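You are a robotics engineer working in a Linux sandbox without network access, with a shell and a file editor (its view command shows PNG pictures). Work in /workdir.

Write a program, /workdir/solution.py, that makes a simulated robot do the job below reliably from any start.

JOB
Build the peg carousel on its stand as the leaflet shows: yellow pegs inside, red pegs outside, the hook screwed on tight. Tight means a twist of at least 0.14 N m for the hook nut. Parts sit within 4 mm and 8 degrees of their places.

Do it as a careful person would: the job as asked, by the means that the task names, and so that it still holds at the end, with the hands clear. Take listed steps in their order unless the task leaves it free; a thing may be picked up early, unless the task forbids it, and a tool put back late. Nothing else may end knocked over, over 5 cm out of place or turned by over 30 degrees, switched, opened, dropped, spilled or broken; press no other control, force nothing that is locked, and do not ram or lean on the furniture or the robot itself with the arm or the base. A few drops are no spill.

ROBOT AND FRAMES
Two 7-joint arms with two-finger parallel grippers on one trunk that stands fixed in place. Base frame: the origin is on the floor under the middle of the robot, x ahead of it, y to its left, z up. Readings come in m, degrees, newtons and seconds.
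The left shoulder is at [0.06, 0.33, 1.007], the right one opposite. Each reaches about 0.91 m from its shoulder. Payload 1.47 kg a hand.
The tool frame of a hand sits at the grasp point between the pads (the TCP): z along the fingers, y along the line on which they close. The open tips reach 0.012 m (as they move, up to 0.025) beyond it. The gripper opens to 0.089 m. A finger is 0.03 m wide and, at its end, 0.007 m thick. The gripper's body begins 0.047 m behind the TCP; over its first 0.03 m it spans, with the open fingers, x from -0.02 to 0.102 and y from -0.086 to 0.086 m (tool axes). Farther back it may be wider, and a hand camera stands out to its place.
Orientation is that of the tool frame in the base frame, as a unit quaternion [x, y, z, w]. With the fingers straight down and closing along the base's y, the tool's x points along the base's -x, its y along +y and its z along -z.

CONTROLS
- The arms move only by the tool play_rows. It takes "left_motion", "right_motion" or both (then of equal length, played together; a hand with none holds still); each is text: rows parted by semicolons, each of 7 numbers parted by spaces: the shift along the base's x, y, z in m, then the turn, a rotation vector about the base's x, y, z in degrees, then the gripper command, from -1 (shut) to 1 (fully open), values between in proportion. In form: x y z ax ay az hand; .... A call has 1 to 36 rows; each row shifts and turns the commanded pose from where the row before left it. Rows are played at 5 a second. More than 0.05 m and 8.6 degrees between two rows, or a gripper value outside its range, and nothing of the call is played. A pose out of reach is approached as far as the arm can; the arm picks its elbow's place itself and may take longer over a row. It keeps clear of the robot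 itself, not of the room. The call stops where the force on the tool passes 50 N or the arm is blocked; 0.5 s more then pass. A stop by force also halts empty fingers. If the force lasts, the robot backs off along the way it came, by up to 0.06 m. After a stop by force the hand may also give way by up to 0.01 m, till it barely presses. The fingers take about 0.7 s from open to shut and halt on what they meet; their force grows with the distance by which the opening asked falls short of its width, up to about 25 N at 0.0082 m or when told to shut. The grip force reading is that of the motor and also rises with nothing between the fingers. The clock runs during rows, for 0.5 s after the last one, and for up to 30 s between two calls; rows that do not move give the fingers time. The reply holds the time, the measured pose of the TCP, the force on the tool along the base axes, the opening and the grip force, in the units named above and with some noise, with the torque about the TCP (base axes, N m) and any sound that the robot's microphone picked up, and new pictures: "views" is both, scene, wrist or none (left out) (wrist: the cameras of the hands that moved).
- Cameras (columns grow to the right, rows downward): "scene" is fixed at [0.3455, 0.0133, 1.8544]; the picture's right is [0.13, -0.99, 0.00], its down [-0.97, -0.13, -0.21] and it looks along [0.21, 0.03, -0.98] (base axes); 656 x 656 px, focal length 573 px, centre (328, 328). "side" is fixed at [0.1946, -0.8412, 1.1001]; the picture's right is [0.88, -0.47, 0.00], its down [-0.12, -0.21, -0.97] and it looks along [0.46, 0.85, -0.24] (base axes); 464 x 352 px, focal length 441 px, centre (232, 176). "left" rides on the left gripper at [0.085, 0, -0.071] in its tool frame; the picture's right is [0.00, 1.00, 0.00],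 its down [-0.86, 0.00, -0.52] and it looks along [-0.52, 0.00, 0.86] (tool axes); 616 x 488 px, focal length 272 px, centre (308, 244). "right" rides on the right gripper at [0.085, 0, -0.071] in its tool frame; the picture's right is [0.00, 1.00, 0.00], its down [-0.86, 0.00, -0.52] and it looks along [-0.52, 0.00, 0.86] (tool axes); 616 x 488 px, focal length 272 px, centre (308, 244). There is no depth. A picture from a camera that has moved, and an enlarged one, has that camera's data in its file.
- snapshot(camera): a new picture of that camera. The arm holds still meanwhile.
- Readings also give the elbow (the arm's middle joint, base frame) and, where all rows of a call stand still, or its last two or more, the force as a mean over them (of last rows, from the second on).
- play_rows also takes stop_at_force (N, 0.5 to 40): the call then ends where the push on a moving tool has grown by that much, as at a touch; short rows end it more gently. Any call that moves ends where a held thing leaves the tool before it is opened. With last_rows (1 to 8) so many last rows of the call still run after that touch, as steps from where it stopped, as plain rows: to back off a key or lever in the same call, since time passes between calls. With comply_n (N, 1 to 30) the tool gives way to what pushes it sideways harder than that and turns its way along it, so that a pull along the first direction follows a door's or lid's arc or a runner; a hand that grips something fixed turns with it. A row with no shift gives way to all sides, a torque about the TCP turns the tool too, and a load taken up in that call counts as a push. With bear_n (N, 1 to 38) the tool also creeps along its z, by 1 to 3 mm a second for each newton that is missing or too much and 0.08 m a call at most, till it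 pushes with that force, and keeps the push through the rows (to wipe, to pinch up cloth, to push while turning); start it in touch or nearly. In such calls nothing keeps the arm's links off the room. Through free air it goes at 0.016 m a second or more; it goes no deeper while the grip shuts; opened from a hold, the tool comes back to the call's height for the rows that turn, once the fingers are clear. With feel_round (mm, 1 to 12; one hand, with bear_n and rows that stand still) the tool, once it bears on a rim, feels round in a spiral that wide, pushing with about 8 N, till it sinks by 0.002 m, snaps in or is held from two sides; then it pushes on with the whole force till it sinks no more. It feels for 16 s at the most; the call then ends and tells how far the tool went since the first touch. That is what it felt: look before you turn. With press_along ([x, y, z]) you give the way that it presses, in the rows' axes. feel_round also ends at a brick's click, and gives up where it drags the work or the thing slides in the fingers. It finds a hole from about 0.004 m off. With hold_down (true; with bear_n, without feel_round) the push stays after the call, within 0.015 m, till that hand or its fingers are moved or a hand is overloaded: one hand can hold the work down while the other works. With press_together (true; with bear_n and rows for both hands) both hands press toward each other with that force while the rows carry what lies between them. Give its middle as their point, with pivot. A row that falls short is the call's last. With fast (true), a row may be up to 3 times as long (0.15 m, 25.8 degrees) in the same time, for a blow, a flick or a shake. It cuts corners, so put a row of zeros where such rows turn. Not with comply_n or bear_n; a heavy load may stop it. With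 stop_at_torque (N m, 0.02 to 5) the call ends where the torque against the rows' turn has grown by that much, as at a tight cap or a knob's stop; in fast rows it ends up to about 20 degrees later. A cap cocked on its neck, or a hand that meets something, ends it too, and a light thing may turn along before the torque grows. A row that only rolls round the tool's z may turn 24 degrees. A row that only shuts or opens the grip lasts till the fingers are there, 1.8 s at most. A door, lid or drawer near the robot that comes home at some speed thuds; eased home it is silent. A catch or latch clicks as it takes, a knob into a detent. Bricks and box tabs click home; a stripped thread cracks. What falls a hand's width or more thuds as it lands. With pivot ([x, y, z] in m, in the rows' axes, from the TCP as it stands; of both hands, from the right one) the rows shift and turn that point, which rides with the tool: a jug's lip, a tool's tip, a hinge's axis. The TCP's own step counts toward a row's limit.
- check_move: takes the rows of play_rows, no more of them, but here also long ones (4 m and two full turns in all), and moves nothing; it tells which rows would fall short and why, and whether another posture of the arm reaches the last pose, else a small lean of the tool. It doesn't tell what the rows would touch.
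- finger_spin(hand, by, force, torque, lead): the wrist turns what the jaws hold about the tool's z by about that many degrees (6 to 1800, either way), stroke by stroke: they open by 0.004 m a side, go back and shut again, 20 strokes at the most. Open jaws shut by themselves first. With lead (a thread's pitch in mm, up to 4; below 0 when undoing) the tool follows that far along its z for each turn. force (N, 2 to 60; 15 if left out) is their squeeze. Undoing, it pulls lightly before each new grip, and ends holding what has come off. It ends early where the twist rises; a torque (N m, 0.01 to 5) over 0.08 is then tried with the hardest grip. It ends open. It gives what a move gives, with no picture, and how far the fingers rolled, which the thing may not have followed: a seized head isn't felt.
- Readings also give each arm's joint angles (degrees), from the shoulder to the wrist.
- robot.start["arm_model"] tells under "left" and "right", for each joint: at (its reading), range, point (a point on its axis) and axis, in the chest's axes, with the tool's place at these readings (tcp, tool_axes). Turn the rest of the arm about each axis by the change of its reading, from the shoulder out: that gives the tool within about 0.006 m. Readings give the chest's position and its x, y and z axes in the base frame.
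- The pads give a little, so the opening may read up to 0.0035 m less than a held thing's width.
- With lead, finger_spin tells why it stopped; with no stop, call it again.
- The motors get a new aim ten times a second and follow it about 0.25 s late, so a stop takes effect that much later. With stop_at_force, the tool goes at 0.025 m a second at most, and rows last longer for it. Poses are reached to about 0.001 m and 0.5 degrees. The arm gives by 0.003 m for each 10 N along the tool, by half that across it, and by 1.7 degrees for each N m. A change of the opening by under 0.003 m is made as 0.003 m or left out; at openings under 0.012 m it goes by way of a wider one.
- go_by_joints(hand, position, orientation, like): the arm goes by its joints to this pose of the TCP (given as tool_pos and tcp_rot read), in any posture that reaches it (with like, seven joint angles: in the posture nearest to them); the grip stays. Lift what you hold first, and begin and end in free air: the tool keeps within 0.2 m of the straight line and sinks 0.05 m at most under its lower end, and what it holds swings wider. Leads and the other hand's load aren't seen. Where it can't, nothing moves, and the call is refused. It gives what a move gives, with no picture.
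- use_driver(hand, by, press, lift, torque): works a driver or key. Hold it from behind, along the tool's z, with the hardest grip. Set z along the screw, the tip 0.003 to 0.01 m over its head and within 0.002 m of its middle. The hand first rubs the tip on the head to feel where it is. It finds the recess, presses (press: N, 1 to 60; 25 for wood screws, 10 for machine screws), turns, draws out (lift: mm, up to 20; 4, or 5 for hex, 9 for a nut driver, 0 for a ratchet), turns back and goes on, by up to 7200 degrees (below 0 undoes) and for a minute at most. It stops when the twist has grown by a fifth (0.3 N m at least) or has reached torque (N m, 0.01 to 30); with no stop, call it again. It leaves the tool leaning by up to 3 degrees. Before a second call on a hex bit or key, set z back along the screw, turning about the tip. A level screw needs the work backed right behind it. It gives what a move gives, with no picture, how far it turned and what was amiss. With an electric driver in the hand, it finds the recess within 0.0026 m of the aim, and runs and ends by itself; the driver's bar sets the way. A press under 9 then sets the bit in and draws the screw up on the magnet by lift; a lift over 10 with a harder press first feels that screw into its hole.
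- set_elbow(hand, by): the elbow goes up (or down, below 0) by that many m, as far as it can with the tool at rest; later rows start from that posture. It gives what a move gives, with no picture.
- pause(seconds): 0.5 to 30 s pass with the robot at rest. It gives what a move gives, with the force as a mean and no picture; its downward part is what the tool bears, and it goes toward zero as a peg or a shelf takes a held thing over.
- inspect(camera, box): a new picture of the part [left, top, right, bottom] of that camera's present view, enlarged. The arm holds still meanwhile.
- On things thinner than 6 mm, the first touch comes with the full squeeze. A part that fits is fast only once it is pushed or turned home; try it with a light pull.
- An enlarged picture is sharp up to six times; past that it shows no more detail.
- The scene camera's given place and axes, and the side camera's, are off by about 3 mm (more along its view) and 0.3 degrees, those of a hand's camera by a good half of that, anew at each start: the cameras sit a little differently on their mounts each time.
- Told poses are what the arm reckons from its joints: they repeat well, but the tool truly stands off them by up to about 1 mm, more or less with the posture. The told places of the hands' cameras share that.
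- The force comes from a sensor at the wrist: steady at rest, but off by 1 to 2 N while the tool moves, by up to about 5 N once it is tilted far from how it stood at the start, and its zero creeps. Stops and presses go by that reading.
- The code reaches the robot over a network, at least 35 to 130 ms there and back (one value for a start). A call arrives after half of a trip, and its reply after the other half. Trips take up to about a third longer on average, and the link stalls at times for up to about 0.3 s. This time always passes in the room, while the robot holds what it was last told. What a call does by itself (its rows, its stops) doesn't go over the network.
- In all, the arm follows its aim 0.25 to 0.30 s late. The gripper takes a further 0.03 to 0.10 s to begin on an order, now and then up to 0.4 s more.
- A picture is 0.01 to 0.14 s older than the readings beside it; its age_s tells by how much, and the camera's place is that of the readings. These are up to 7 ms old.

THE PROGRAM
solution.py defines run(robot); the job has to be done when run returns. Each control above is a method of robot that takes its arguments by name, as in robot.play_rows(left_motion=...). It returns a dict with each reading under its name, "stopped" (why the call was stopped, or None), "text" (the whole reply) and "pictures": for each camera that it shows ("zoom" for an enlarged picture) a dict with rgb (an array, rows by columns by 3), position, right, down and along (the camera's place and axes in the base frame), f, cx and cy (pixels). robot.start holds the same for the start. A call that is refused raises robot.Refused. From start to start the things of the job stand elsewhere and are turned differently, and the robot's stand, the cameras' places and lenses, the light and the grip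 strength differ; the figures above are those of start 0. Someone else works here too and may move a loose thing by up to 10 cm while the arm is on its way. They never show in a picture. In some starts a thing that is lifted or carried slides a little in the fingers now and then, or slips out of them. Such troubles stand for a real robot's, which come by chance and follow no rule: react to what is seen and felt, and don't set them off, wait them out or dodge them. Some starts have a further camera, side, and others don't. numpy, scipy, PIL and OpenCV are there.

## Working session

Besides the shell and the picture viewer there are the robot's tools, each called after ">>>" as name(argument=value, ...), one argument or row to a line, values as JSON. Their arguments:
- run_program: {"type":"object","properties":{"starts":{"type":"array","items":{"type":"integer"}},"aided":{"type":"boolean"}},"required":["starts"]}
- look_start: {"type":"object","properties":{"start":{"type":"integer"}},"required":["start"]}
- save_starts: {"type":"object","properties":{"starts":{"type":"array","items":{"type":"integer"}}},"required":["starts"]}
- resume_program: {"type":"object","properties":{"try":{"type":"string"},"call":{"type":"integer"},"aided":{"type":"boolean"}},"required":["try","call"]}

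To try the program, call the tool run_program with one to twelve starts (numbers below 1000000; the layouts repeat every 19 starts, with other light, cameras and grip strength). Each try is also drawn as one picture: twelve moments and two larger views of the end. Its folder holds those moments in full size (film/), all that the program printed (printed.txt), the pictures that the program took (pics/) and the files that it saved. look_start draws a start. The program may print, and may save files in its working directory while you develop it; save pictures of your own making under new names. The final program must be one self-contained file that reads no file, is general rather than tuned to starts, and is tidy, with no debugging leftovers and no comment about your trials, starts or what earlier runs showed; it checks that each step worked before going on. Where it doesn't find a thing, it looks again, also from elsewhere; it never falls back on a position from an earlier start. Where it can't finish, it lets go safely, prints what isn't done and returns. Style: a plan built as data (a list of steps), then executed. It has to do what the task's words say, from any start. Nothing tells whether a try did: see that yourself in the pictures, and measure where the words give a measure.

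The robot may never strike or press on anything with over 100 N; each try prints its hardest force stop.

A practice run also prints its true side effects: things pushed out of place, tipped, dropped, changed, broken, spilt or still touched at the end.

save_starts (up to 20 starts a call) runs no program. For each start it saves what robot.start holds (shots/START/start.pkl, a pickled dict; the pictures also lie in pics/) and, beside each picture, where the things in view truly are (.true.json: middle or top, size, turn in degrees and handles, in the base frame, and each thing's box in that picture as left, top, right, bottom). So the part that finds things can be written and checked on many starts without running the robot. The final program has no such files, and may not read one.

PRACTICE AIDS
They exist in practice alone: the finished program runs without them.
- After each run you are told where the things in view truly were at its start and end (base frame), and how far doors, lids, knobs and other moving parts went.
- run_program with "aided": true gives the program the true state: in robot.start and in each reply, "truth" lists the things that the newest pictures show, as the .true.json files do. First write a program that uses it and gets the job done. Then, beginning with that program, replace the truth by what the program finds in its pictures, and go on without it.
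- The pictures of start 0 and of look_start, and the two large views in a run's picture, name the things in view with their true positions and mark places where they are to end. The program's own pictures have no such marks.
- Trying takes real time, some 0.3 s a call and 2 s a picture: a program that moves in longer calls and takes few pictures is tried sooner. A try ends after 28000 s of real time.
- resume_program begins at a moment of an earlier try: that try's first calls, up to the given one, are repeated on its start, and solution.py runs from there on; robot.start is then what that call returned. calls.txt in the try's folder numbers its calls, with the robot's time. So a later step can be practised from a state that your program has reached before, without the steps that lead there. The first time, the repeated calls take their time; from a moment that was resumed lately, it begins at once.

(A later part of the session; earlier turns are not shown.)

```bash
cd /workdir && cat src/80_job.py
```

```text
# ---------------------------------------------------------------- handling the parts

PITCH, TWIST, RING_PLAY, STROKE_END = 1.5 * MM, 0.25, 62, 110
HOME, DIP, LEVEL = 2.5 * MM, 8 * MM, 3.5
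TRIES = np.array([(0, 0), (0, 0), (0, 1.2), (0, -1.2), (1.4, 0), (-1.4, 0)]) * MM
ASIDES = np.array([(-40, 0), (0, 40), (0, -40), (0, 0), (-30, 30), (-30, -30)]) * MM
PUSHES, SWINGS = (4, 7, 11), (15, -15, 30, -30, 45, -45, 60, -60, 75, -75)
KNACKS = ((0,), STRAIGHT_UP), ((0,), SLIDES), ((-7, 7, -14, 14), SLIDES)
CHANCE = np.random.default_rng(0)


class Job(Site):
    """Picks, passes and sets in the parts."""

    def whims(self, kind):
        """Chance costs for a station's grips that grow with the setbacks in a row, so that a new try differs."""
        return 0.5 * max(0, self.setbacks - 1) * (CHANCE.random() + CHANCE.random(len(kind.grips)))

    def pick_stations(self, parts, cants=(0,), slides=STRAIGHT_UP, clutter=None):
        stations = []
        for part in parts:
            around, shape = clutter or self.clutter(part), part.kind.shape
            least = min(around.spacing(shape, part.pose, 2 * MM), 2 * MM) - 0.5 * MM
            free = [slide for slide in slides
                    if apart(around, [(shape, T) for T in way_out(part.pose, slide)], least if slide.any() else -1.5 * MM)]
            stations += [Station(hand, part, part.pose, around, self.whims(part.kind) + abs(cant) / 5, cant=cant, slides=free)
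                         for hand in self.hands for cant in cants if free]
        return stations

    def seat_stations(self, seat):
        clutter = self.clutter()
        return [Station(hand, seat, raised(seat.pose @ twin, seat.kind.slack), clutter, self.whims(seat.kind))
                for hand in self.hands for twin in seat.kind.twins]

    def bare_spots(self, part):
        """Some places on the mat, clear of the carousel, where the part could lie; each with its cost."""
        future = [(seat.kind.shape, seat.pose) for seat in self.seats if not seat.part]
        taken = np.vstack([carry(T, shape.cloud)[:, :2] for shape, T in self.others(part) + future if shape is not MAT])
        spots = self.bench.grid(range(-120, 101, 20), range(-400, 401, 20))
        spots = spots[np.linalg.norm(spots[:, :2] - self.bench.hub[:2, 3], axis=1) > 0.175 + part.kind.shape.radius / 2]
        taken = np.vstack([taken, *(point[:2] + circle(0.04, 8) for point in self.missed)])
        extent = np.linalg.norm((part.corners - part.middle)[:, :2], axis=1).max()
        free = np.minimum(cKDTree(taken).query(spots[:, :2])[0] - extent, 0.035)
        cost = 60 * (0.035 - free) + 2 * np.linalg.norm(spots - part.middle, axis=1) + 3 * ramp(spots[:, 0], 0.6, 0.9)
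        cost += ramp(np.linalg.norm((spots - part.middle)[:, :2], axis=1), 0.05, 0.03)
        cost += ramp((MAT_HALF - abs(within(self.bench.mat, spots)[:, :2])).min(1) - extent, 0.05, 0)
        return [(spots[k], cost[k]) for k in np.argsort(cost)[:12:3]]

    def parking_stations(self, part, hands, attitude, grip=None):
        """Stations on bare stretches of the mat, for the part in this attitude or turned from it about the vertical."""
        clutter, attitude, stations = self.clutter(part), part.kind.shape.at_rest(attitude), []
        for (spot, cost), hand, yaw in itertools.product(self.bare_spots(part), hands, range(0, 360, 45)):
            R = turn(yaw) @ attitude
            at = pose(R, spot - R @ part.kind.shape.middle)
            lowest = carry(at, part.kind.shape.corners)[:, 2].min() - MM
            drop = max(0, lowest + 2 * MM - carry(at @ inverse(grip.pose), hand.shape.corners)[:, 2].min()) if grip else 0
            at = raised(at, spot[2] - lowest + drop)
            if clutter.spacing(part.kind.shape, at, 4 * MM) >= 4 * MM:
                stations.append(Station(hand, part, at, clutter, cost + 100 * drop, grip and [grip]))
        return stations

    def plan(self, seats):
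        """The best transfer of a loose part into one of these seats; hard seats get the first choice."""
        parts = [part for part in self.loose if part.kind is seats[0].kind]
        places = [self.seat_stations(seat) for seat in seats]
        return next(filter(None, (self.transfer(self.pick_stations(parts, *knack), places) for knack in KNACKS)), None)

    def transfer(self, picks, places):
        direct = [transfer for stations in places if picks and (transfer := direct_transfer(picks, stations))]
        best = max((t for t in direct if t.cost < 7), key=lambda t: t.cost, default=None)
        if best or not picks:
            return best
        spots = self.bench.grid([-90], (-110, 0, 110), (170, 220))
        passed = passed_transfer(picks, sum(places, []), Clutter(self.others(), self.bench.above_loose), spots)
        return min(direct + [passed] * bool(passed), key=lambda t: t.cost, default=None)

    def recognise(self, hand, part, prior, least=0):
        """Measures a part from nearby, if so much of it is in sight; it has to be about where it was."""
        views = hand.camera.look(part.corners, 0.006)
        found, leeway = fit(part.kind.shape, part.kind.colour, part.pose, views, self.others(part), prior=prior, doubt=0.1 * MM), 0.008
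        if found.score < 0.7:
            wide = fit(part.kind.shape, part.kind.colour, part.pose, views, self.others(part), WIDE, prior / 16, doubt=0.1 * MM)
            if wide.sure and wide.score > max(0.7, found.score + 0.1) and not overlap(Part(part.kind, wide.pose), self.others(part)):
                found, leeway = wide, 0.015
        log("   refit", part.kind.name, "%.2f" % found.score, found.expected, tw(part.pose, found.pose)); shot("refit")
        if found.expected < least:
            return
        if found.score < 0.5 or np.linalg.norm(carry(found.pose, part.kind.shape.middle) - part.middle) > leeway:
            self.lose(part)
            raise Setback(f"the {part.kind.name} is not where it was")
        part.pose, part.score = found.pose, found.score
        for roll in ROLLS if part.kind is ARMS and all(np.linalg.norm(part.middle - place) > 0.03 for place in self.doubted) else ():
            rolled = fit(ARM, ARMS.colour, found.pose @ roll, views, self.others(part), prior=prior, doubt=0.1 * MM)
            if rolled.merit > found.merit + 0.08 * found.expected:  # shade can mislead one view, so a new survey has the last word
                self.doubted.append(part.middle)
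                self.lose(part)
                part.pose = rolled.pose
                raise Setback("the arm seems to have another side up")

    def close_in(self, hand, part, grip, tool, back):
        """Goes in on the part from the hover and shuts the fingers."""
        hover = hand.tool
        try:
            if not hand.move(shifted(tool, back * 0.055), shifted(tool, back * 0.035), step=0.012):
                hand.play([shifted(tool, back * d * MM) for d in (*range(30, 0, -5), 2, 0)], stop_at_force=7)
            if np.linalg.norm(hand.tool[:3, 3] - tool[:3, 3]) > 3 * MM:
                raise Setback(f"the fingers were stopped short of the {part.kind.name}")
            hand.seize(part, grip)
        except Setback:
            hand.move(shifted(tool, back * 0.055), hover, step=0.012)
            self.lose(part)
            raise

    def pick(self, hold):
        """Takes up a loose part, after a close look at it and at what the fingers will pass."""
        hand, part, lying = hold.hand, hold.station.target, stiffness((2 * MM, 2 * MM, 0.8 * MM), (1, 1, 3))
        self.retire(hand.other)
        self.go(hand, shifted(hold.tool, hold.back * hold.far), hold.opening * MM)
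        self.recognise(hand, part, lying)
        for other in self.loose * (self.setbacks < 3):
            passed = [(gripper_shape(hold.opening), shifted(hold.tool, hold.back * d)) for d in (0, 0.025)]
            if other is not part and not apart(Clutter([other.body], None), passed, 7 * MM):
                self.recognise(hand, other, lying, 80)
        hold = Station(hand, part, part.pose, self.clutter(part), 0, [hold.grip], hold.station.cant, hold.station.slides).hold(0)
        if not hold:
            raise Setback(f"the fingers have no room at the {part.kind.name}")
        if abs(hold.opening * MM - hand.asked) > 2.5 * MM:
            hand.play([], hold.opening * MM)
        self.close_in(hand, part, hold.grip, hold.tool, hold.back)
        self.loose.remove(part)
        if hold.slide.any():
            hand.move(shifted(hand.tool, UP * 2 * MM), shifted(hand.tool, hold.slide), step=0.005)
        hand.withdraw(UP)
        return hand

    def measure_load(self, hand, views, slides=(0,)):
        """Finds how the part now sits between the pads; returns how far its corners have moved.

        It is sought where it was, then farther around, slid down by each of the given amounts and swung between the pads.
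        Where only its gripped end is in sight, neither a turn nor a slide along the line of sight can be told.
        """
        part, before, pads = hand.load, hand.load.corners, hand.tool @ pose(None, UP * 0.018)
        down = units(pads[:3, 1] * pads[2, 1] - UP)

        def sticks_out(T):
            edges = (visible_edges(part.kind.shape, T, view, (), 1)[0] for view in views)
            return sum((np.linalg.norm(points - pads[:3, 3], axis=1) > 0.025).sum() for points in edges) > 25

        def sought(T, shift=10 * MM, degrees=25, reaches=WIDE):
            slope = np.linalg.inv(twist_map(pads, T[:3, 3]))
            prior = slope.T @ stiffness((shift, 0.4 * MM, shift), (0.8, degrees, 0.8) if whole else 0.05) @ slope
            return fit(part.kind.shape, part.kind.colour, T, views, self.others(), reaches, prior, doubt=0.1 * MM)

        whole = sticks_out(part.pose)
        best = sought(part.pose, 3 * MM, 5, (3, 2, 1, 0, 0, 0))
        for slide in slides:
            if best.score < 0.7 and (found := sought(shifted(part.pose, down * slide))).score > best.score + 0.1:
                best = found
        if whole and best.score < 0.7:
            swung = (sought(pads @ pose(turn(0, swing)) @ inverse(pads) @ part.pose) for swing in SWINGS)
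            better = [f for f in swung if f.sure and f.score > best.score + 0.15 and degrees_between(f.pose, best.pose) > 7]
            best = max((f for f in better if sticks_out(f.pose)), key=lambda f: f.merit, default=best)
        part.score = best.score
        _FITS.append((part.kind.shape, best, ())); log("   far", whole, best.expected)
        if best.score < (0.35 if whole else 0.25):
            raise Setback(f"the {part.kind.name} cannot be made out in the fingers")
        sight = unit(pads[:3, 3] - views[0].eye) * (not whole)
        part.pose = shifted(best.pose, sight * (sight @ (part.pose - best.pose)[:3, 3]))
        hand.grip = inverse(hand.tool) @ part.pose
        return np.linalg.norm(part.corners - before, axis=1).max()

    def measure_from_aside(self, hand):
        """Has the other hand's camera look how the part sits in the fingers."""
        other, part, across = hand.other, hand.load, hand.tool[:3, 1]
        side = across * np.sign(across @ (other.rest[:3, 3] - part.middle))
        goal = other.vantage(part.middle, unit(side + 0.7 * UP), 0.24, self.airspace(other))
        if goal is None:
            raise Setback(f"the {part.kind.name} cannot be looked at from aside")
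        try:
            self.go(other, goal, FULL_OPENING)
            return self.measure_load(hand, other.camera.look(part.corners, 0.035), (0, 0.012, 0.024, 0.036))
        finally:
            self.retire(other)

    def look_at_load(self, hand, views=None):
        """Measures the held part with the hand's own camera or, failing that, with the other's."""
        try:
            return self.measure_load(hand, views or hand.camera.look(hand.load.corners))
        except Setback:
            return self.measure_from_aside(hand)

    def hand_over(self, giver, step):
        taker, part = step.taker, giver.load
        self.go(giver, step.pose @ inverse(giver.grip))
        if self.look_at_load(giver) > 4 * MM:
            if passing_room(part.kind.shape, giver.present_grip, step.grip) < 4 * MM:
                raise Setback(f"the {part.kind.name} has turned too far in the fingers")
            self.go(giver, step.pose @ inverse(giver.grip))
        tool = part.pose @ inverse(step.grip.pose)
        self.go(taker, tool @ pose(None, -UP * HOVER), (step.grip.width + PASS_PLAY) * MM)
        try:
            self.recognise(taker, part, stiffness(1.2 * MM, 1))
        finally:
            giver.grip = inverse(giver.tool) @ part.pose
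        self.close_in(taker, part, step.grip, part.pose @ inverse(step.grip.pose), -tool[:3, 2])
        giver.release(giver.present_grip.width + PASS_PLAY)
        giver.move(giver.tool @ pose(None, -UP * HOVER), step=0.012)
        self.retire(giver)
        return taker

    def let_go(self, hand, hold):
        hand.release(hold.opening)
        hand.withdraw(hold.back, hold.far)

    def sight_host(self, hand, host, views):
        """The host's pose as the hand's camera has it; where the load hides it, the hand steps aside to look."""
        above, clutter, fits = raised(hand.tool, 0.03), self.clutter(), [self.sight(host, views, [hand.load.body])]
        for look in (shifted(above, above[:3, :2] @ aside * (1, 1, 0)) for aside in ASIDES):
            path = sweep(above, look, step=0.008)
            if not fits[-1].sure and hand.reaches([above, *path]).all() and all(hand.room(clutter, T).min() > 6 * MM for T in path):
                hand.move(above)
                hand.move(look)
                fits.append(self.sight(host, hand.camera.look(host.outline, 0.005), [hand.load.body]))
                hand.move(above)
        best = max(fits, key=lambda f: (f.sure, f.expected))
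        if best.score > 0.5 and best.expected > 12:
            return best.pose
        if host.kind is ARMS or best.expected >= 35:
            raise Setback(f"the {host.kind.name} is not where it was")
        return host.pose

    def line_up(self, hand, seat, twin, height):
        """Holds the part so high over its seat, as the hand's camera has both; returns the seat's pose."""
        part, host = hand.load, seat.host.part
        for _ in range(3):
            views = hand.camera.look(np.vstack([part.corners, host.outline]), 0.005)
            moved = self.look_at_load(hand, views)
            goal = self.sight_host(hand, host, views) @ seat.offset @ twin
            if self.clutter().spacing(hand.shape, raised(goal, seat.kind.slack) @ inverse(hand.grip), MM) < -MM:
                raise Setback(f"the {part.kind.name} has turned too far in the fingers")
            hand.home_in(raised(goal, height) @ inverse(hand.grip))
            if moved < 5 * MM:
                return goal
        raise Setback(f"the {part.kind.name} does not stay put in the fingers")

    def lower(self, hand, goal, down_to, step, force=3.5):
        """Lowers the held part toward a pose until it touches and stays in touch; returns the height that is left."""
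< truncated lines 250-336 >
... proud = self.check(self.press(push, (seat.part, carry(seat.pose, seat.kind.crown)), *counter), seat)
        if proud > HOME + MM:
            raise Setback(f"a {seat.kind.name} does not go home")
        seat.part.pose, seat.home = pose(turn(heading(seat.part.pose[:, 0])), seat.pose[:3, 3]), True

    def level(self):
        """Looks how the carousel sits on its stand and, while it is tipped, presses its high side down.

        The play of the arms in their slots can pass for a slight tilt, so two views have to agree.
        """
        if not all(seat.part for seat in self.arm_seats):
            return
        views = []
        for azimuth, hand in itertools.product((150, 110, 180), self.hands):
            hub = self.hub.part.pose
            views += hand.camera.look(self.spokes) if self.watch(hand, hub[:3, 3], azimuth, 45, 0.3) else []
            found = self.sight_carousel(views)
            if found is not None and lean(found[:3, 2]) < LEVEL:
                return self.follow(self.hub.part, found)
            if found is not None and len(views) > 1:
                self.follow(self.hub.part, pose(found[:3, :3], hub[:3, 3]))
                highest = np.argmax([(found @ slot)[2, 3] for slot in SLOTS])
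                self.press(PUSHES[0], self.arm_end(highest), self.arm_end(highest + 3))
                views = []
        raise Setback("the carousel does not sit level on its stand")

    def start_thread(self, hand, seat, goal):
        """Turns the hook onto the stud and tries it with a light pull; tells whether it holds."""
        start = hand.tool
        touch = raised(goal, self.lower(hand, goal, seat.kind.entry - 6 * MM, 1.2 * MM))
        angles = np.arange(0, ROLL - hand.chain.roll(hand.reading("joint angles")), 7.5)
        path = [touch @ pose(turn(-angle)) @ inverse(hand.grip) for angle in angles]
        hand.play(path[:np.append(hand.reaches(path, 0), False).argmin()], bear_n=3, stop_at_torque=0.15)
        if self.comes_along(hand):
            return True
        hand.move(raised(hand.tool, (start - hand.tool)[2, 3]))
        self.go(hand, start)
        return False

    def comes_along(self, hand):
        """Whether the carousel rises with the hook when that is lifted a little; if so, it is set back."""
        low, before = hand.tool, self.glance(hand)
        for _ in range(4):
            if (hand.tool - low)[2, 3] < 3 * MM:
                hand.play([raised(hand.tool, d * MM) for d in (1, 2, 3)])
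        if self.moved_share(before, self.glance(hand), raised(self.hub.part.pose, (hand.tool - low)[2, 3])) < 0.3:
            return False
        self.lower(hand, low @ hand.grip, -MM, 1.2 * MM)
        return True

    def tighten(self):
        """Screws the hook down by its ring, half a turn at a time, until it takes the full twist."""
        seat = self.groups["the stud"][0]
        if seat.home:
            return
        hook, nominal = seat.part, next(grip for grip in HOOKS.grips if seating_cost(HOOKS, grip) == 0)
        above = pose(facing(0), hook.pose[:3, 3] + UP * inverse(nominal.pose)[2, 3])
        hand = min(self.hands, key=lambda hand: hand.chain.solve(above[None], 0)[1][0])
        base = hand.chain.roll(hand.chain.solve(above[None], 0)[0][0])

        def at(roll):
            return pose(facing(base - roll), hook.pose[:3, 3] + UP * inverse(nominal.pose)[2, 3])

        def ring_roll(least):
            return (base - heading(hook.pose[:, 0]) - least) % 180 + least

        self.retire(hand.other)
        self.go(hand, hand.drawn_in(raised(at(ring_roll(-ROLL)), 0.03)), RING_PLAY * MM)
        self.check(hand, seat)
        hook.pose = pose(turn(heading(hook.pose[:, 0])), hook.pose[:3, 3])
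        roll = ring_roll(-ROLL - 10)
        self.go(hand, hand.drawn_in(raised(at(roll), 0.03)), RING_PLAY * MM)
        hand.move(at(roll), step=0.012, stop_at_force=8)
        for _ in range(20):
            zero = hand.reading("torque")[2]
            hand.play([], 0.0)
            if not 5 * MM < hand.reading("opening") < 11 * MM:
                hand.release(RING_PLAY)
                hand.withdraw(UP)
                raise Setback("the fingers have missed the hook's ring")
            tight = self.stroke(hand, at, roll, zero)
            turned = (base - heading(hand.tool[:, 0]) - roll + 20) % 360 - 20
            log("   stroke", round(roll), round(turned), hand.reading("contact_force"), hand.reading("torque"))
            hook.pose = raised(hook.pose, -PITCH * turned / 360) @ pose(turn(-turned))
            hand.release(RING_PLAY)
            if tight:
                break
            roll += turned - 180
            hand.play([at(angle) for angle in np.linspace(roll + 180, roll, 10)] + [at(roll)])
        hand.withdraw(UP)
        if self.check(hand, seat) > 4 * MM or not tight:
            raise Setback("the hook does not come down tight")
        seat.home = True

    def stroke(self, hand, at, roll, zero):
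        """Turns the gripped hook from this roll of the wrist as far as it goes; tells whether it came tight."""
        first, last = roll, STROKE_END

        def threaded(angle):
            return raised(at(angle), -PITCH * (angle - first) / 360)

        while roll < last - 10:
            angles = np.linspace(roll, last, 2 + int((last - roll) / 7.6))[1:]
            if not hand.play([threaded(angle) for angle in angles], stop_at_torque=0.1):
                return False
            roll += (heading(at(roll)[:, 0]) - heading(hand.tool[:, 0]) + 20) % 360 - 20
            for _ in range(10):
                roll += 1
                hand.play([hand.tool @ pose(turn(1))])
                log("   twist", hand.reading("torque")[2] - zero)
                if hand.reading("torque")[2] - zero > TWIST:
                    return True
        return False

    def set_in(self, hand, hold):
        seat, part = hold.station.target, hand.load
        twin = inverse(seat.pose) @ raised(hold.station.pose, -seat.kind.slack)
        height = seat.kind.entry + 0.007
        if seat.kind is HOOKS:  # held by its ring, it can slide a long way without falling
            self.go(hand, hand.drawn_in(raised(seat.pose @ twin, height + 0.035) @ inverse(hand.grip)))
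            self.look_at_load(hand)
        self.go(hand, raised(seat.pose @ twin, height + 0.002) @ inverse(hand.grip))
        for attempt, aside in enumerate(TRIES):
            if attempt == 1:
                with suppress(Setback):
                    self.measure_from_aside(hand)
            goal = shifted(self.line_up(hand, seat, twin, height), seat.pose[:3, :2] @ aside)
            hand.home_in(raised(goal, seat.kind.entry + 3 * MM) @ inverse(hand.grip))
            if {ARMS: self.insert, HOOKS: self.start_thread}.get(seat.kind, self.hang)(hand, seat, goal):
                break
        else:
            raise Setback(f"the {part.kind.name} does not go into its place")
        seat.part = part
        self.let_go(hand, hold)
        if seat.kind is not HOOKS:
            self.settle(hand, seat)

    def sight_seated(self, hand, seat):
        """Measures a part in its seat, as the hand's camera has both; tells whether it is seen to be there."""
        part, host = seat.part, seat.host.part
        views = hand.camera.look(np.vstack([part.corners, host.outline]), 0.008)
        seen = self.sight(host, views, [])
        place, play = (seen.pose @ seat.offset, 0.5 * MM) if seen.sure else (seat.pose, 1.5 * MM)
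        fits = [fit(part.kind.shape, part.kind.colour, pose(part.pose[:3, :3], place[:3, 3] + UP * height * MM), views, self.others(part),
                    WIDE[3 + seen.sure:], stiffness((play, play, 4 * MM), 2), doubt=0.1 * MM) for height in (0, 5, 10, 15)]
        best = max(fits, key=lambda f: f.score)
        beside, _, askew = seat.misfit(best.pose, place)
        log("   check", part.kind.name, [round(f.score, 2) for f in fits], best.expected, "beside %.1f proud %.1f askew %.1f" % (beside * 1e3, _ * 1e3, askew))
        shot("check")
        if best.score < 0.4 or best.expected < 20 or beside > 5 * MM or askew > 12:
            return False
        part.pose = seat.pose @ inverse(place) @ best.pose
        return True

    def check(self, hand, seat):
        """Makes sure that a part is in its seat, if need be from other sides; returns how far it stands proud."""
        part, nearest = seat.part, self.rig.hands["left" if seat.pose[1, 3] > 0 else "right"]
        if hand and self.sight_seated(hand, seat):
            return seat.misfit(part.pose)[1]
        self.level()
        for looker, azimuth in ((nearest, 130), (nearest, 60), (nearest.other, 150)):
            if self.watch(looker, part.middle, azimuth, 55, 0.2) and self.sight_seated(looker, seat):
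                return seat.misfit(part.pose)[1]
        seat.part, seat.home = None, False
        self.lose(part)
        raise Setback(f"the {part.kind.name} is not in its place")

    def set_down(self, hand, hold, anyhow=False):
        """Lowers the held part onto its station and lets go; after an early touch, only if it has to be put down anyhow."""
        part, above = hand.load, raised(hold.station.pose, 0.04)
        self.go(hand, above @ inverse(hand.grip))
        with suppress(Setback):
            self.look_at_load(hand)
        hand.move(above @ inverse(hand.grip))
        if self.lower(hand, hold.station.pose, -1.5 * MM, 3 * MM) > 6 * MM and not anyhow:
            self.missed.append(part.middle)
            hand.withdraw(UP)
            raise Setback(f"something lies where the {part.kind.name} was to be set down")
        self.let_go(hand, hold)
        self.loose.append(part)
        if not self.refit(part, hand.camera.look(part.corners), (4, 3, 2, 1, 0, 0, 0), prior=stiffness(2 * MM, 3)):
            self.lose(part)

    def put_away(self, hand):
        """Sets the held part down on the mat: upright if it nearly is, else with the fingers pointing down."""
        part, grip = hand.load, hand.present_grip
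        attitudes = [turn(heading(part.pose[:, 0]))] * bool(lean(part.pose[:3, 2]) < 40)
        for attitude in attitudes + [facing(0, pitch) @ hand.grip[:3, :3] for pitch in (0, 25)]:
            for hold in best_holds(self.parking_stations(part, [hand], attitude, grip), 1):
                return self.set_down(hand, hold, anyhow=True)
        spot = min(self.bare_spots(part), key=lambda option: option[1] - side_of(hand.name) * 5 * option[0][1])[0]
        self.go(hand, hand.drawn_in(pose(facing(0), spot + UP * 0.17)))
        hand.play([raised(hand.tool, -d) for d in np.arange(0.005, 0.17, 0.005)], stop_at_force=4)
        hand.release(grip.width + 14)
        self.lose(part)
        hand.withdraw(UP)

    def park(self, part):
        """Moves a loose part out of the way; tells whether there was a way to."""
        places = self.parking_stations(part, self.hands, part.pose[:3, :3])
        for knack in KNACKS:
            if transfer := direct_transfer(self.pick_stations([part], *knack), places):
                self.set_down(self.pick(transfer.pick), transfer.place)
                if part not in self.loose:
                    self.survey()
                return True
        return False

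    def shadowed(self, part):
        """Whether the finished carousel would keep the hands from the part."""
        if np.linalg.norm((part.middle - self.bench.hub[:3, 3])[:2]) > 0.25:
            return False
        finished = self.bench.clutter([(seat.kind.shape, seat.pose) for seat in self.seats])
        with_it, without = (best_holds(self.pick_stations([part], clutter=clutter), 1) for clutter in (finished, self.bench.clutter()))
        return bool(without) and (not with_it or with_it[0].cost > without[0].cost + 1.0)

    def make_room(self):
        waiting = [part for part in self.loose if self.shadowed(part)]
        for part in waiting * 2:
            if self.shadowed(part):
                self.park(part)

    def balancing(self, group):
        """The group's free seats whose filling leaves the carousel lopsided by one part at the most."""
        ways = {seat: units((seat.pose - self.bench.hub)[:2, 3]) for seat in self.groups[group]}
        weight = sum(way for seat, way in ways.items() if seat.part)
        tilts = {seat: np.linalg.norm(weight + way) for seat, way in ways.items() if not seat.part}
        return [seat for seat, tilt in tilts.items() if tilt < max(1.2, min(tilts.values()) + 0.1)]

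    def free(self, kind):
        """Moves a part of the kind, or else a neighbour of one, to where there is more room."""
        own = [part for part in self.loose if part.kind is kind]
        near = [part for part in self.loose if part not in own and own
                and cKDTree(part.outline).query(np.vstack([other.outline for other in own]))[0].min() < 0.05]
        if not any(map(self.park, sorted(own + near, key=lambda part: CHANCE.random() + 0.7 * (part in near)))):
            raise Setback(f"no {kind.name} is within reach")

    def fill(self, group):
        """Brings a part into each seat of the group, after a look at where the loose parts lie by now."""
        if not all(seat.part for seat in self.groups[group]):
            self.survey()
            self.make_room()
        for seat in self.groups[group]:
            if seat.part and not seat.home and seat.kind is not HOOKS:
                self.settle(None, seat)
        moved = 0
        while seats := [seat for seat in self.groups[group] if not seat.part]:
            transfer = self.plan(self.balancing(group)) or self.plan(seats)
            if transfer:
                hand = self.pick(transfer.pick)
                for step in transfer.passes:
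                    hand = self.hand_over(hand, step)
                self.set_in(hand, transfer.place)
                self.setbacks = 0
            elif (moved := moved + 1) > 4:
                raise Setback(f"no {seats[0].kind.name} can be brought to {group}")
            else:
                self.free(seats[0].kind)

    def look_over(self):
        """With the hands clear, makes sure from above that every part is in its place."""
        for hand in self.hands:
            self.retire(hand)
        views = self.rig.scene.look(self.spokes)
        for seat in self.seats:
            seat.part.pose = pose(seat.part.pose[:3, :3], seat.pose[:3, 3])
            if not self.refit(seat.part, views, (5, 4, 3, 2, 1, 0, 0, 0), prior=stiffness(MM, (0.3, 0.3, 2))):
                seat.home = self.check(None, seat) < 3.5 * MM
        for hand in self.hands:
            self.retire(hand)
        if not all(seat.home for seat in self.seats):
            raise Setback("a part has come loose")

    def empty_hands(self):
        """Sets down whatever is held and takes the hands away."""
        for hand in sorted(self.hands, key=lambda hand: hand.load is not None):
            if hand.load:
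                self.put_away(hand)
            self.retire(hand)
```

```bash
cd /workdir && sed -n 246,342p src/80_job.py; cat dev/t33.py
```

```text
        raise Setback(f"the {part.kind.name} does not stay put in the fingers")

    def lower(self, hand, goal, down_to, step, force=3.5):
        """Lowers the held part toward a pose until it touches and stays in touch; returns the height that is left."""
        free = hand.reading("contact_force")
        for _ in range(3):
            height = (hand.load.pose - goal)[2, 3]
            steps = np.linspace(height, down_to, 2 + int(abs(height - down_to) / step))[1:]
            stopped = hand.play([raised(goal, z) @ inverse(hand.grip) for z in steps], stop_at_force=force)
            if not stopped or np.linalg.norm(hand.reading("contact_force") - free) > 1.2:
                break
        return (hand.load.pose - goal)[2, 3]

    def insert(self, hand, seat, goal):
        """Lowers an arm into its slot and tells whether it entered; if not, takes it up again."""
        start = hand.tool
        if 4 * MM < self.lower(hand, goal, -0.5 * MM, 2 * MM) < seat.kind.entry - 2.5 * MM:
            self.lower(hand, goal, -0.5 * MM, 2 * MM, force=7)
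        with suppress(Setback):
            self.measure_load(hand, hand.camera.look(hand.load.corners))
        beside, proud, _ = seat.misfit(hand.load.pose, goal)
        log("   inserted: beside %.1f proud %.1f" % (beside * 1e3, proud * 1e3))
        if proud > 7 * MM or beside > 4 * MM:
            hand.move(raised(start, 0.005), step=0.012)
            return False
        hand.load.pose = raised(goal, proud)
        return True

    def hang(self, hand, seat, goal):
        """Lowers a peg into its hole as far as it goes freely and tells whether it entered; if not, takes it up again.

        The light carousel would tip under a peg that misses rather than stop it, so it is watched on the way.
        """
        start, mouth, before = hand.tool, goal[:3, 3], self.glance(hand)
        lever = np.linalg.norm(mouth - self.hub.part.pose[:3, 3]) - 0.02
        for upper, lower in itertools.pairwise((seat.kind.entry, seat.kind.entry - DIP, seat.kind.slack + 2 * MM)):
            left, after = self.lower(hand, goal, lower, 2 * MM), self.glance(hand)
            tipped = self.tipped(mouth, np.degrees((upper - left) / lever))
            if left > lower + 0.6 * DIP or self.moved_share(before, after, tipped) > 0.3:
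                hand.move(start, step=0.012)
                return False
            before = after
        hand.load.pose = raised(goal, left)
        return True

    def arm_end(self, number):
        """What is uppermost at the outer end of an arm, and the point where it can be held down."""
        arm, hole = self.arm_seats[number % 6], self.groups["the outer holes"][number % 6]
        return (hole.part, carry(hole.pose, hole.kind.crown)) if hole.part else (arm.part, carry(arm.pose, (0.093, 0, 0.012)))

    def press(self, push, *targets):
        """Presses a part at a point with the shut fingertips, with this push and clearly more than the drag of its fit.

        With a second target, the other hand holds that down meanwhile, so that the carousel cannot tip.
        Returns the hand that has pressed.
        """
        parts, points = zip(*targets)
        tools = pressing_poses(self.hands, points, self.clutter(*parts))
        if not tools:
            raise Setback(f"the fingers cannot get at the {parts[0].kind.name} to press it")
        presser = next(iter(tools))

        def poses(z):
            return {hand: raised(tool, z if hand is presser else max(z - PRESS_HOVER / 2, min(z / 2, 0))) for hand, tool in tools.items()}

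        def travel(start, end, **options):
            path = [poses(z) for z in np.linspace(start, end, 2 + int(abs(end - start) / (3 * MM)))[1:]]
            motions = {f"{hand.name}_motion": ";".join(hand.rows([step[hand] for step in path])) for hand in tools}
            return self.rig.call("play_rows", **motions, **options)["stopped"]

        hovers = sorted(poses(PRESS_HOVER).items(), key=lambda item: np.linalg.norm((item[0].tool - item[1])[:3, 3]))
        self.retire(hovers[0][0].other)
        for hand, hover in hovers:
            self.go(hand, hover, 0.0)
        zero, forces = presser.reading("contact_force")[2], []
        for start, end in itertools.pairwise((PRESS_HOVER, *np.arange(-1, -18, -2) * MM)):
            stopped = travel(start, end, stop_at_force=20)
            forces.append(presser.reading("contact_force")[2] - zero)
            if stopped or forces[-1] > max(push, forces[0] + 2):
                break
        log("   press", end * 1e3, [((h.tool - T)[2, 3] * 1e3).round(1).item() for h, T in tools.items()], np.round(forces, 1))
        travel(end, PRESS_HOVER)
        return presser

    def settle(self, hand, seat):
        """Presses a part in its seat, harder each time, until it is seen to be home; an arm may be so without."""
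        proud = self.check(hand, seat)
        for push in PUSHES:
            if proud > HOME or seat.kind is not ARMS and push == PUSHES[0]:
                counter = [] if seat.kind is ARMS else [self.arm_end(self.arm_seats.index(seat.host) + 3)]
                proud = self.check(self.press(push, (seat.part, carry(seat.pose, seat.kind.crown)), *counter), seat)
        if proud > HOME + MM:
            raise Setback(f"a {seat.kind.name} does not go home")
        seat.part.pose, seat.home = pose(turn(heading(seat.part.pose[:, 0])), seat.pose[:3, 3]), True

    def level(self):
        """Looks how the carousel sits on its stand and, while it is tipped, presses its high side down.
exec(open('/workdir/dev/t10.py').read())
# yaw of each seated arm in the scene pictures, stage by stage
for run in sys.argv[1:]:
    d=glob.glob('/workdir/runs/'+run)[0];run=os.path.basename(d);L=readlog(d)
    cks=sorted(int(os.path.basename(f)[:-3]) for f in glob.glob(d+'/ck/*'));tags={c:pickle.load(open(d+'/ck/%d.pk'%c,'rb'))['tag'] for c in cks}
    sc=[n for n,name,k,rep,t in L[1:] if name=='inspect' and k['camera']=='scene']
    groups=np.split(sc,np.flatnonzero(np.diff(sc)>1)+1);print(run)
    for g in groups[1:]:
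        ck=min([c for c in cks if c>=g[-1]],default=cks[-1]);j,V=views_for(run,ck,g[0],g[-1])
        if sum(bool(s.part) for s in j.arm_seats)<3: continue
        out=[]
        for k,s in enumerate(j.arm_seats):
            if not s.part: out.append(np.nan);continue
            fs=[fit(ARM,'blue',j.about_hub(y)@s.pose,V,j.others(s.part),(4,3,2,1,0,0,0),stiffness((3*MM,3*MM,.5*MM),(.3,.3,4))) for y in (-3,0,3)]
            f=max(fs,key=lambda f:f.score);out.append((heading(f.pose[:,0])-60*k+0)%60 if f.score>.3 else np.nan)
        out=np.array(out);print('  ',g[0],'seated',sum(bool(s.part) for s in j.seats),out.round(1),'res',(out-np.nanmean(out)).round(1))
```

```bash
cd /workdir && cat src/00_base.py src/12_bodies.py src/62_kinds.py src/90_run.py
```

```text
"""Builds the peg carousel: six arms into the hub, the hook nut onto its stud, then the pegs.

Every part is found by fitting its shape to the pictures, picked with a grip that also suits its
place (passed from hand to hand where it lies the wrong way round), measured again in the fingers,
set in by touch and looked at afterwards. Lengths are in metres, the parts' drawings in millimetres.
"""
import itertools
from contextlib import suppress
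from dataclasses import dataclass, field
from functools import cached_property, lru_cache

import cv2
import numpy as np
from scipy import ndimage
from scipy.spatial import ConvexHull, cKDTree
from scipy.spatial.transform import Rotation

MM = 0.001
UP = np.array([0.0, 0.0, 1.0])
HANDS = ("left", "right")
OTHER = {"left": "right", "right": "left"}


class Setback(Exception):
    """A step did not work; it can be tried again after a new look."""


# ---------------------------------------------------------------- poses (4 x 4 matrices)

def unit(v):
    return np.asarray(v, float) / np.linalg.norm(v)


def dot(a, b):
    return np.einsum("...i,...i", a, b)


def units(v):
    return v / np.maximum(np.linalg.norm(v, axis=-1, keepdims=True), 1e-9)


def pose(rotation=None, position=(0, 0, 0)):
    T = np.eye(4)
    T[:3, 3] = position
    if rotation is not None:
        T[:3, :3] = rotation
    return T


def inverse(T):
    return pose(T[:3, :3].T, -T[:3, :3].T @ T[:3, 3])


def carry(T, points):
    return np.asarray(points, float) @ T[:3, :3].T + T[:3, 3]


def within(T, points):
    """The points as the frame T has them."""
    return (np.asarray(points, float) - T[:3, 3]) @ T[:3, :3]


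def spin(vector):
    """The rotation matrix of a rotation vector in radians."""
    return cv2.Rodrigues(np.asarray(vector, float))[0]


def turn(yaw=0.0, pitch=0.0, roll=0.0):
    """Turns about z, then the new y, then the new x, in degrees."""
    a, b, c = np.radians([yaw, pitch, roll])
    return spin([0, 0, a]) @ spin([0, b, 0]) @ spin([c, 0, 0])


def turn_between(A, B):
    """The rotation vector, in base axes, that takes orientation A to B."""
    return Rotation.from_matrix(B[:3, :3] @ A[:3, :3].T).as_rotvec()


def degrees_between(A, B):
    return np.degrees(np.linalg.norm(turn_between(A, B)))


def shifted(T, by):
    return pose(T[:3, :3], T[:3, 3] + by)


def raised(T, by):
    return shifted(T, UP * by)


def nudged(T, twist):
    """T shifted and turned about its own origin, both in base axes."""
    return pose(spin(twist[3:]) @ T[:3, :3], T[:3, 3] + twist[:3])


def twist_between(A, B):
    return np.r_[B[:3, 3] - A[:3, 3], turn_between(A, B)]


def blend(A, B, share):
    return nudged(A, share * twist_between(A, B))


def cross_matrix(v):
    return np.array([[0, -v[2], v[1]], [v[2], 0, -v[0]], [-v[1], v[0], 0]])


def twist_map(frame, point):
    """Takes a twist of a frame, in its own axes, to the twist in base axes of a point riding on it."""
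    R = frame[:3, :3]
    return np.block([[R, -cross_matrix(point - frame[:3, 3]) @ R], [np.zeros((3, 3)), R]])


def stiffness(shift, degrees):
    """The inverse covariance of a pose that is known to within these amounts."""
    spread = np.r_[np.broadcast_to(shift, 3), np.radians(np.broadcast_to(degrees, 3))]
    return np.diag(spread ** -2.0)


def heading(v):
    return np.degrees(np.arctan2(v[1], v[0]))


def lean(v):
    """Degrees between a unit vector and straight up."""
    return np.degrees(np.arccos(np.clip(v[2], -1, 1)))


def finger_tip(opening):
    """How far the fingertips reach beyond the TCP at this opening, both in mm."""
    return np.sqrt(57.7 ** 2 - (opening / 2 - 8) ** 2) - 32.7


@lru_cache(None)
def gripper_shape(opening, whole=True):
    """The gripper in its tool frame at an opening in whole mm; if not whole, only what its camera sees."""
    out = min(50, 86 - opening / 2)
    linkage = [(x, y, z) for x in (-8, 8) for y, z in ((4, -45), (17, -45), (30, -60), (out, -72), (out, -105), (4, -105))]
    finger = [box((-15, 15), (0, 7), (-38, 0)), box((-8, 8), (1, 13), (-45, -12)), box((-14, 14), (0, 17), (-51, -37)),
              np.array(linkage, float)]
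    pieces = [(piece + (0, opening / 2, finger_tip(opening))) * (1, side, 1) for piece in finger for side in (1, -1)]
    pieces.append(np.vstack([box((-20, 29), (-50, 50), [-45]), box((-37, 37), (-50, 50), [-150])]))
    if whole:
        pieces += [box((-57, -30), (-18, 18), (-124, -79)), box((72, 112), (-22, 22), (-104, -60)),
                   np.vstack([box((75, 95), (-12, 12), [-85]), box([30], (-12, 12), (-135, -105))]),
                   lathe([(44, -150), (56, -290)], 8)]
    return Shape(pieces, 4.0)


def pads_shape():
    """The ends of the wide open fingers, as the hand's camera sees them."""
    shape = Shape([box((-14, 16), (44.45 * side, 51 * side), (-26, 10)) for side in (1, -1)], 1.0)
    shape.edges = tuple(column[shape.edges[0][:, 2] > -0.01] for column in shape.edges)
    return shape


def racks_shape(rails=(10.5, 291.5, 29.5, 128.0, 6.1, 25.5), blocks=(-28.0, -268.0, 58.2, 95.3, 13.0, 19.5)):
    """The two rails for the arms and the three blocks for the pegs, from the middle of the mat's top."""
    return Shape([box((x + k * apart - half, x + k * apart + half), (y - long, y + long), (0, high))
                  for (x, y, apart, long, half, high), ks in ((rails, (-1, 1)), (blocks, (-1, 0, 1))) for k in ks], 2.5)


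def hub_face(points):
    """Which points, in the hub's frame, are on its top face and not in a slot."""
    angle = (np.arctan2(points[:, 1], points[:, 0]) + np.pi / 6) % (np.pi / 3) - np.pi / 6
    out, beside = np.hypot(points[:, 0], points[:, 1]) / MM * (np.cos(angle), abs(np.sin(angle)))
    return (np.hypot(out, beside) < 34) & ((abs(out - 22) > 6.4) | (beside > 4.9))


ARM, PEG, HOOK, HUB, RACKS, PADS = arm_shape(), peg_shape(), hook_shape(), hub_shape(), racks_shape(), pads_shape()
HUB_FACE = hub_face, (0.045, 0.045)
BARE_MAT = lambda points: (MAT.distance(points - UP * MM) < 0) & (RACKS.distance(points + UP * MM) > 0), (0.19, 0.47)
SLOTS = [pose(turn(a), turn(a)[:, 0] * 0.022) for a in range(0, 360, 60)]
STAR = Shape([carry(slot, hull.points) / MM for slot in SLOTS for hull in ARM.hulls], 3.0)
MAT_HALF, MAT_THICK, HUB_HEIGHT = np.array([0.165, 0.440]), 0.009, 0.069
MAT = Shape([box((-165, 165), (-440, 440), (-9, 0))], 3.0)
MAT.cloud = MAT.edges[0]
LEAFLET = Shape([[(x, y, z) for x, z in ((175, -9), (323, 248), (327, -9)) for y in (-212, 212)]], 7.0)
TABLE = box((-207, 375), (-510, 510), [-9]) * MM


# ---------------------------------------------------------------- the parts and how to grip them

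@dataclass(eq=False)
class Grip:
    """A part's pose in the tool frame and, in that frame, the middle of the pads' touch.

    Grips of one family differ only in the pads' offset from the bite.
    """
    pose: np.ndarray
    width: int
    touch: np.ndarray = (0, 0, 0.018)
    cost: float = 0.0
    family: tuple = ()
    offset: tuple = ()


@lru_cache(None)
def grips_on(shape, bites):
    """All grips on bites given as (centre, closing axis, width, cost), with the cost of a small contact added."""
    pad = box(np.arange(-14.25, 15, 1.5), [0], np.arange(-0.75, -38, -1.5)) * MM
    grips = []
    for (centre, axis, width, cost), flip, pitch in itertools.product(bites, (1, -1), range(0, 360, 15)):
        y = flip * np.array(axis, float)
        z = spin(y * np.radians(pitch)) @ (-UP if abs(y[2]) < 0.5 else np.array([1.0, 0, 0]))
        R, tip = np.column_stack([np.cross(y, z), y, z]), finger_tip(width)
        for side, reach in itertools.product((0, -7, 7, -12, 12), (1.5, 4.5, 9, 18)):
            tool = pose(R, (centre - R @ (side, 0, tip - reach)) * MM)
            faces = [carry(tool, pad + np.array([0, sign * (width / 2 - 0.7), tip]) * MM) for sign in (1, -1)]
            patch = pad[np.maximum(*map(shape.distance, faces)) < 0][:, ::2] / MM
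            if len(patch) > 9 and gripper_shape(width + 2).distance(within(tool, shape.cloud)).min() > 0.3 * MM:
                narrow, long = np.sqrt(np.linalg.eigvalsh(np.cov(patch.T)).clip(0))
                poor = 2 * ramp(narrow, 3, 1) + 1.5 * ramp(long, 5, 2) + ramp(len(patch), 70, 12) + abs(side) / 60
                touch = np.array([patch[:, 0].mean(), 0, patch[:, 1].mean() + tip]) * MM
                grips.append(Grip(inverse(tool), width, touch, cost + poor, (centre, axis, flip, pitch), (side, reach)))
    return grips


@dataclass(eq=False)
class Kind:
    """A sort of part. Lookalikes are turns that change its looks little, twins those that suit its seat as well.

    Entry is how far it goes into its seat, slack how far above that the fingers may let go, crown where to press.
    """
    name: str
    shape: Shape
    colour: str
    count: int = 1
    bites: tuple = ()
    lookalikes: tuple = ()
    entry: float = 0.0
    slack: float = 0.0
    twins: tuple = (np.eye(4),)
    crown: tuple = (-0.002, 0, 0.012)

    @property
    def grips(self):
        return grips_on(self.shape, self.bites)


@dataclass(eq=False)
class Part:
    kind: Kind
    pose: np.ndarray
    score: float = 1.0

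    @property
    def body(self):
        return self.kind.shape, self.pose

    @property
    def middle(self):
        return carry(self.pose, self.kind.shape.middle)

    @property
    def corners(self):
        return carry(self.pose, self.kind.shape.corners)

    @property
    def outline(self):
        return carry(self.pose, self.kind.shape.edges[0])


@dataclass(eq=False)
class Seat:
    """The place of a part on its host, which is the seat of another part."""
    kind: Kind
    host: object
    offset: np.ndarray
    part: Part = None
    home: bool = False

    @property
    def pose(self):
        return (self.host.part.pose if self.host.part else self.host.pose) @ self.offset

    def misfit(self, T, place=None):
        """How far a part at pose T is beside this seat's axis, how high above the seat, and by how many degrees askew."""
        place = self.pose if place is None else place
        x, y, z = within(place, T[:3, 3])
        askew = lean(T[:3, 2]) if self.kind is HOOKS else min(degrees_between(place @ twin, T) for twin in self.kind.twins)
        return np.hypot(x, y), z, askew

    def holds(self, T):
        """Whether a part at pose T is in this seat, if not yet home."""
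        beside, proud, askew = self.misfit(T)
        return beside < 5 * MM and -5 * MM < proud < 25 * MM and askew < 12


X, Y, Z = (1, 0, 0), (0, 1, 0), (0, 0, 1)
ARM_BITES = (((12, 0, 6), Y, 12, 0.0), ((25, 0, 6), Y, 12, 0.1), ((54, 0, 6), Y, 19, 0.4), ((100, 0, 6), Y, 19, 0.8),
             ((25, 0, 6), Z, 12, 0.3), ((54, 0, 6), Z, 12, 0.3), ((77, 0, 6), Z, 12, 0.3), ((100, 0, 6), Z, 12, 0.6),
             ((0, 0, -9), X, 12, 1.0), ((0, 2, -12), X, 12, 1.0), ((0, -2, -12), X, 12, 1.0))
PEG_BITES = (((0, 0, 5.5), Y, 16, 0.0), ((0, 0, 5.5), X, 20, 0.2), ((0, 0, -20), Y, 9, 0.3), ((0, 0, -36), Y, 9, 0.3),
             ((0, 0, -42), X, 10, 0.3), ((0, 0, -19.5), Z, 61, 0.5))
HOOK_BITES = (((0, 0, 57), Y, 8, 0.0),
              *(((0, 0, 6), tuple(turn(a)[:, 0]), 54, 0.6) for a in range(0, 180, 30)),
              *((tuple(turn(a) @ (21, 0, 6)), Z, 12, 0.0) for a in range(0, 360, 45)))
HALF_TURNS = (np.eye(4), pose(turn(180)))
EIGHTHS = tuple(pose(turn(a)) for a in range(0, 360, 45))
ROLLS = tuple(pose(turn(roll=a), (np.eye(3) - turn(roll=a)) @ UP * 0.006) for a in (90, 180, 270))
PEG_TURNS = (*EIGHTHS[1:4], *(pose(turn(a, 0, 180), UP * -0.039) for a in (0, 90)))
HUBS = Kind("hub", HUB, "light")
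ARMS = Kind("arm", ARM, "blue", 6, ARM_BITES, ROLLS, 0.020, 0.003)
HOOKS = Kind("hook", HOOK, "white", 1, HOOK_BITES, EIGHTHS[1:], 0.011, 0.003, EIGHTHS)
YELLOW_PEGS = Kind("yellow peg", PEG, "yellow", 6, PEG_BITES, PEG_TURNS, 0.050, 0.018, HALF_TURNS, (0, 0, 0.011))
RED_PEGS = Kind("red peg", PEG, "red", 6, PEG_BITES, PEG_TURNS, 0.050, 0.018, HALF_TURNS, (0, 0, 0.011))
KINDS = (ARMS, YELLOW_PEGS, RED_PEGS, HOOKS)


# ---------------------------------------------------------------- the plan

PLAN = [
    ("find the hub on its stand", Job.find_bench),
    ("set three arms into every other slot", Job.fill, "every other slot"),
    ("set three arms into the slots between", Job.fill, "the slots between"),
    ("start the hook on the stud", Job.fill, "the stud"),
    ("screw the hook tight", Job.tighten),
    ("see that the carousel sits level", Job.level),
    ("press the yellow pegs into the inner holes", Job.fill, "the inner holes"),
    ("press the red pegs into the outer holes", Job.fill, "the outer holes"),
    ("see that the carousel still sits level", Job.level),
    ("look the carousel over with the hands clear", Job.look_over),
]
SETBACKS_IN_A_ROW, SETBACKS_IN_ALL = 8, 40


def run(robot):
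    """Works through the plan. After a setback of any kind it goes through it again, and the steps skip what is done."""
    job, reached = Job(robot), 0
    for _ in range(SETBACKS_IN_ALL):
        try:
            job.empty_hands()
            job.level()
            for number, (_, step, *arguments) in enumerate(PLAN):
                step(job, *arguments)
                reached = max(reached, number + 1)
            print("The carousel is built.")
            return
        except Exception as setback:
            print(f"Setback: {setback}.")
            job.setbacks += 1
            if job.setbacks >= SETBACKS_IN_A_ROW:
                break
    with suppress(Exception):
        job.empty_hands()
    print("Not done: " + "; ".join(name for name, *_ in PLAN[reached:]) + ".")
```

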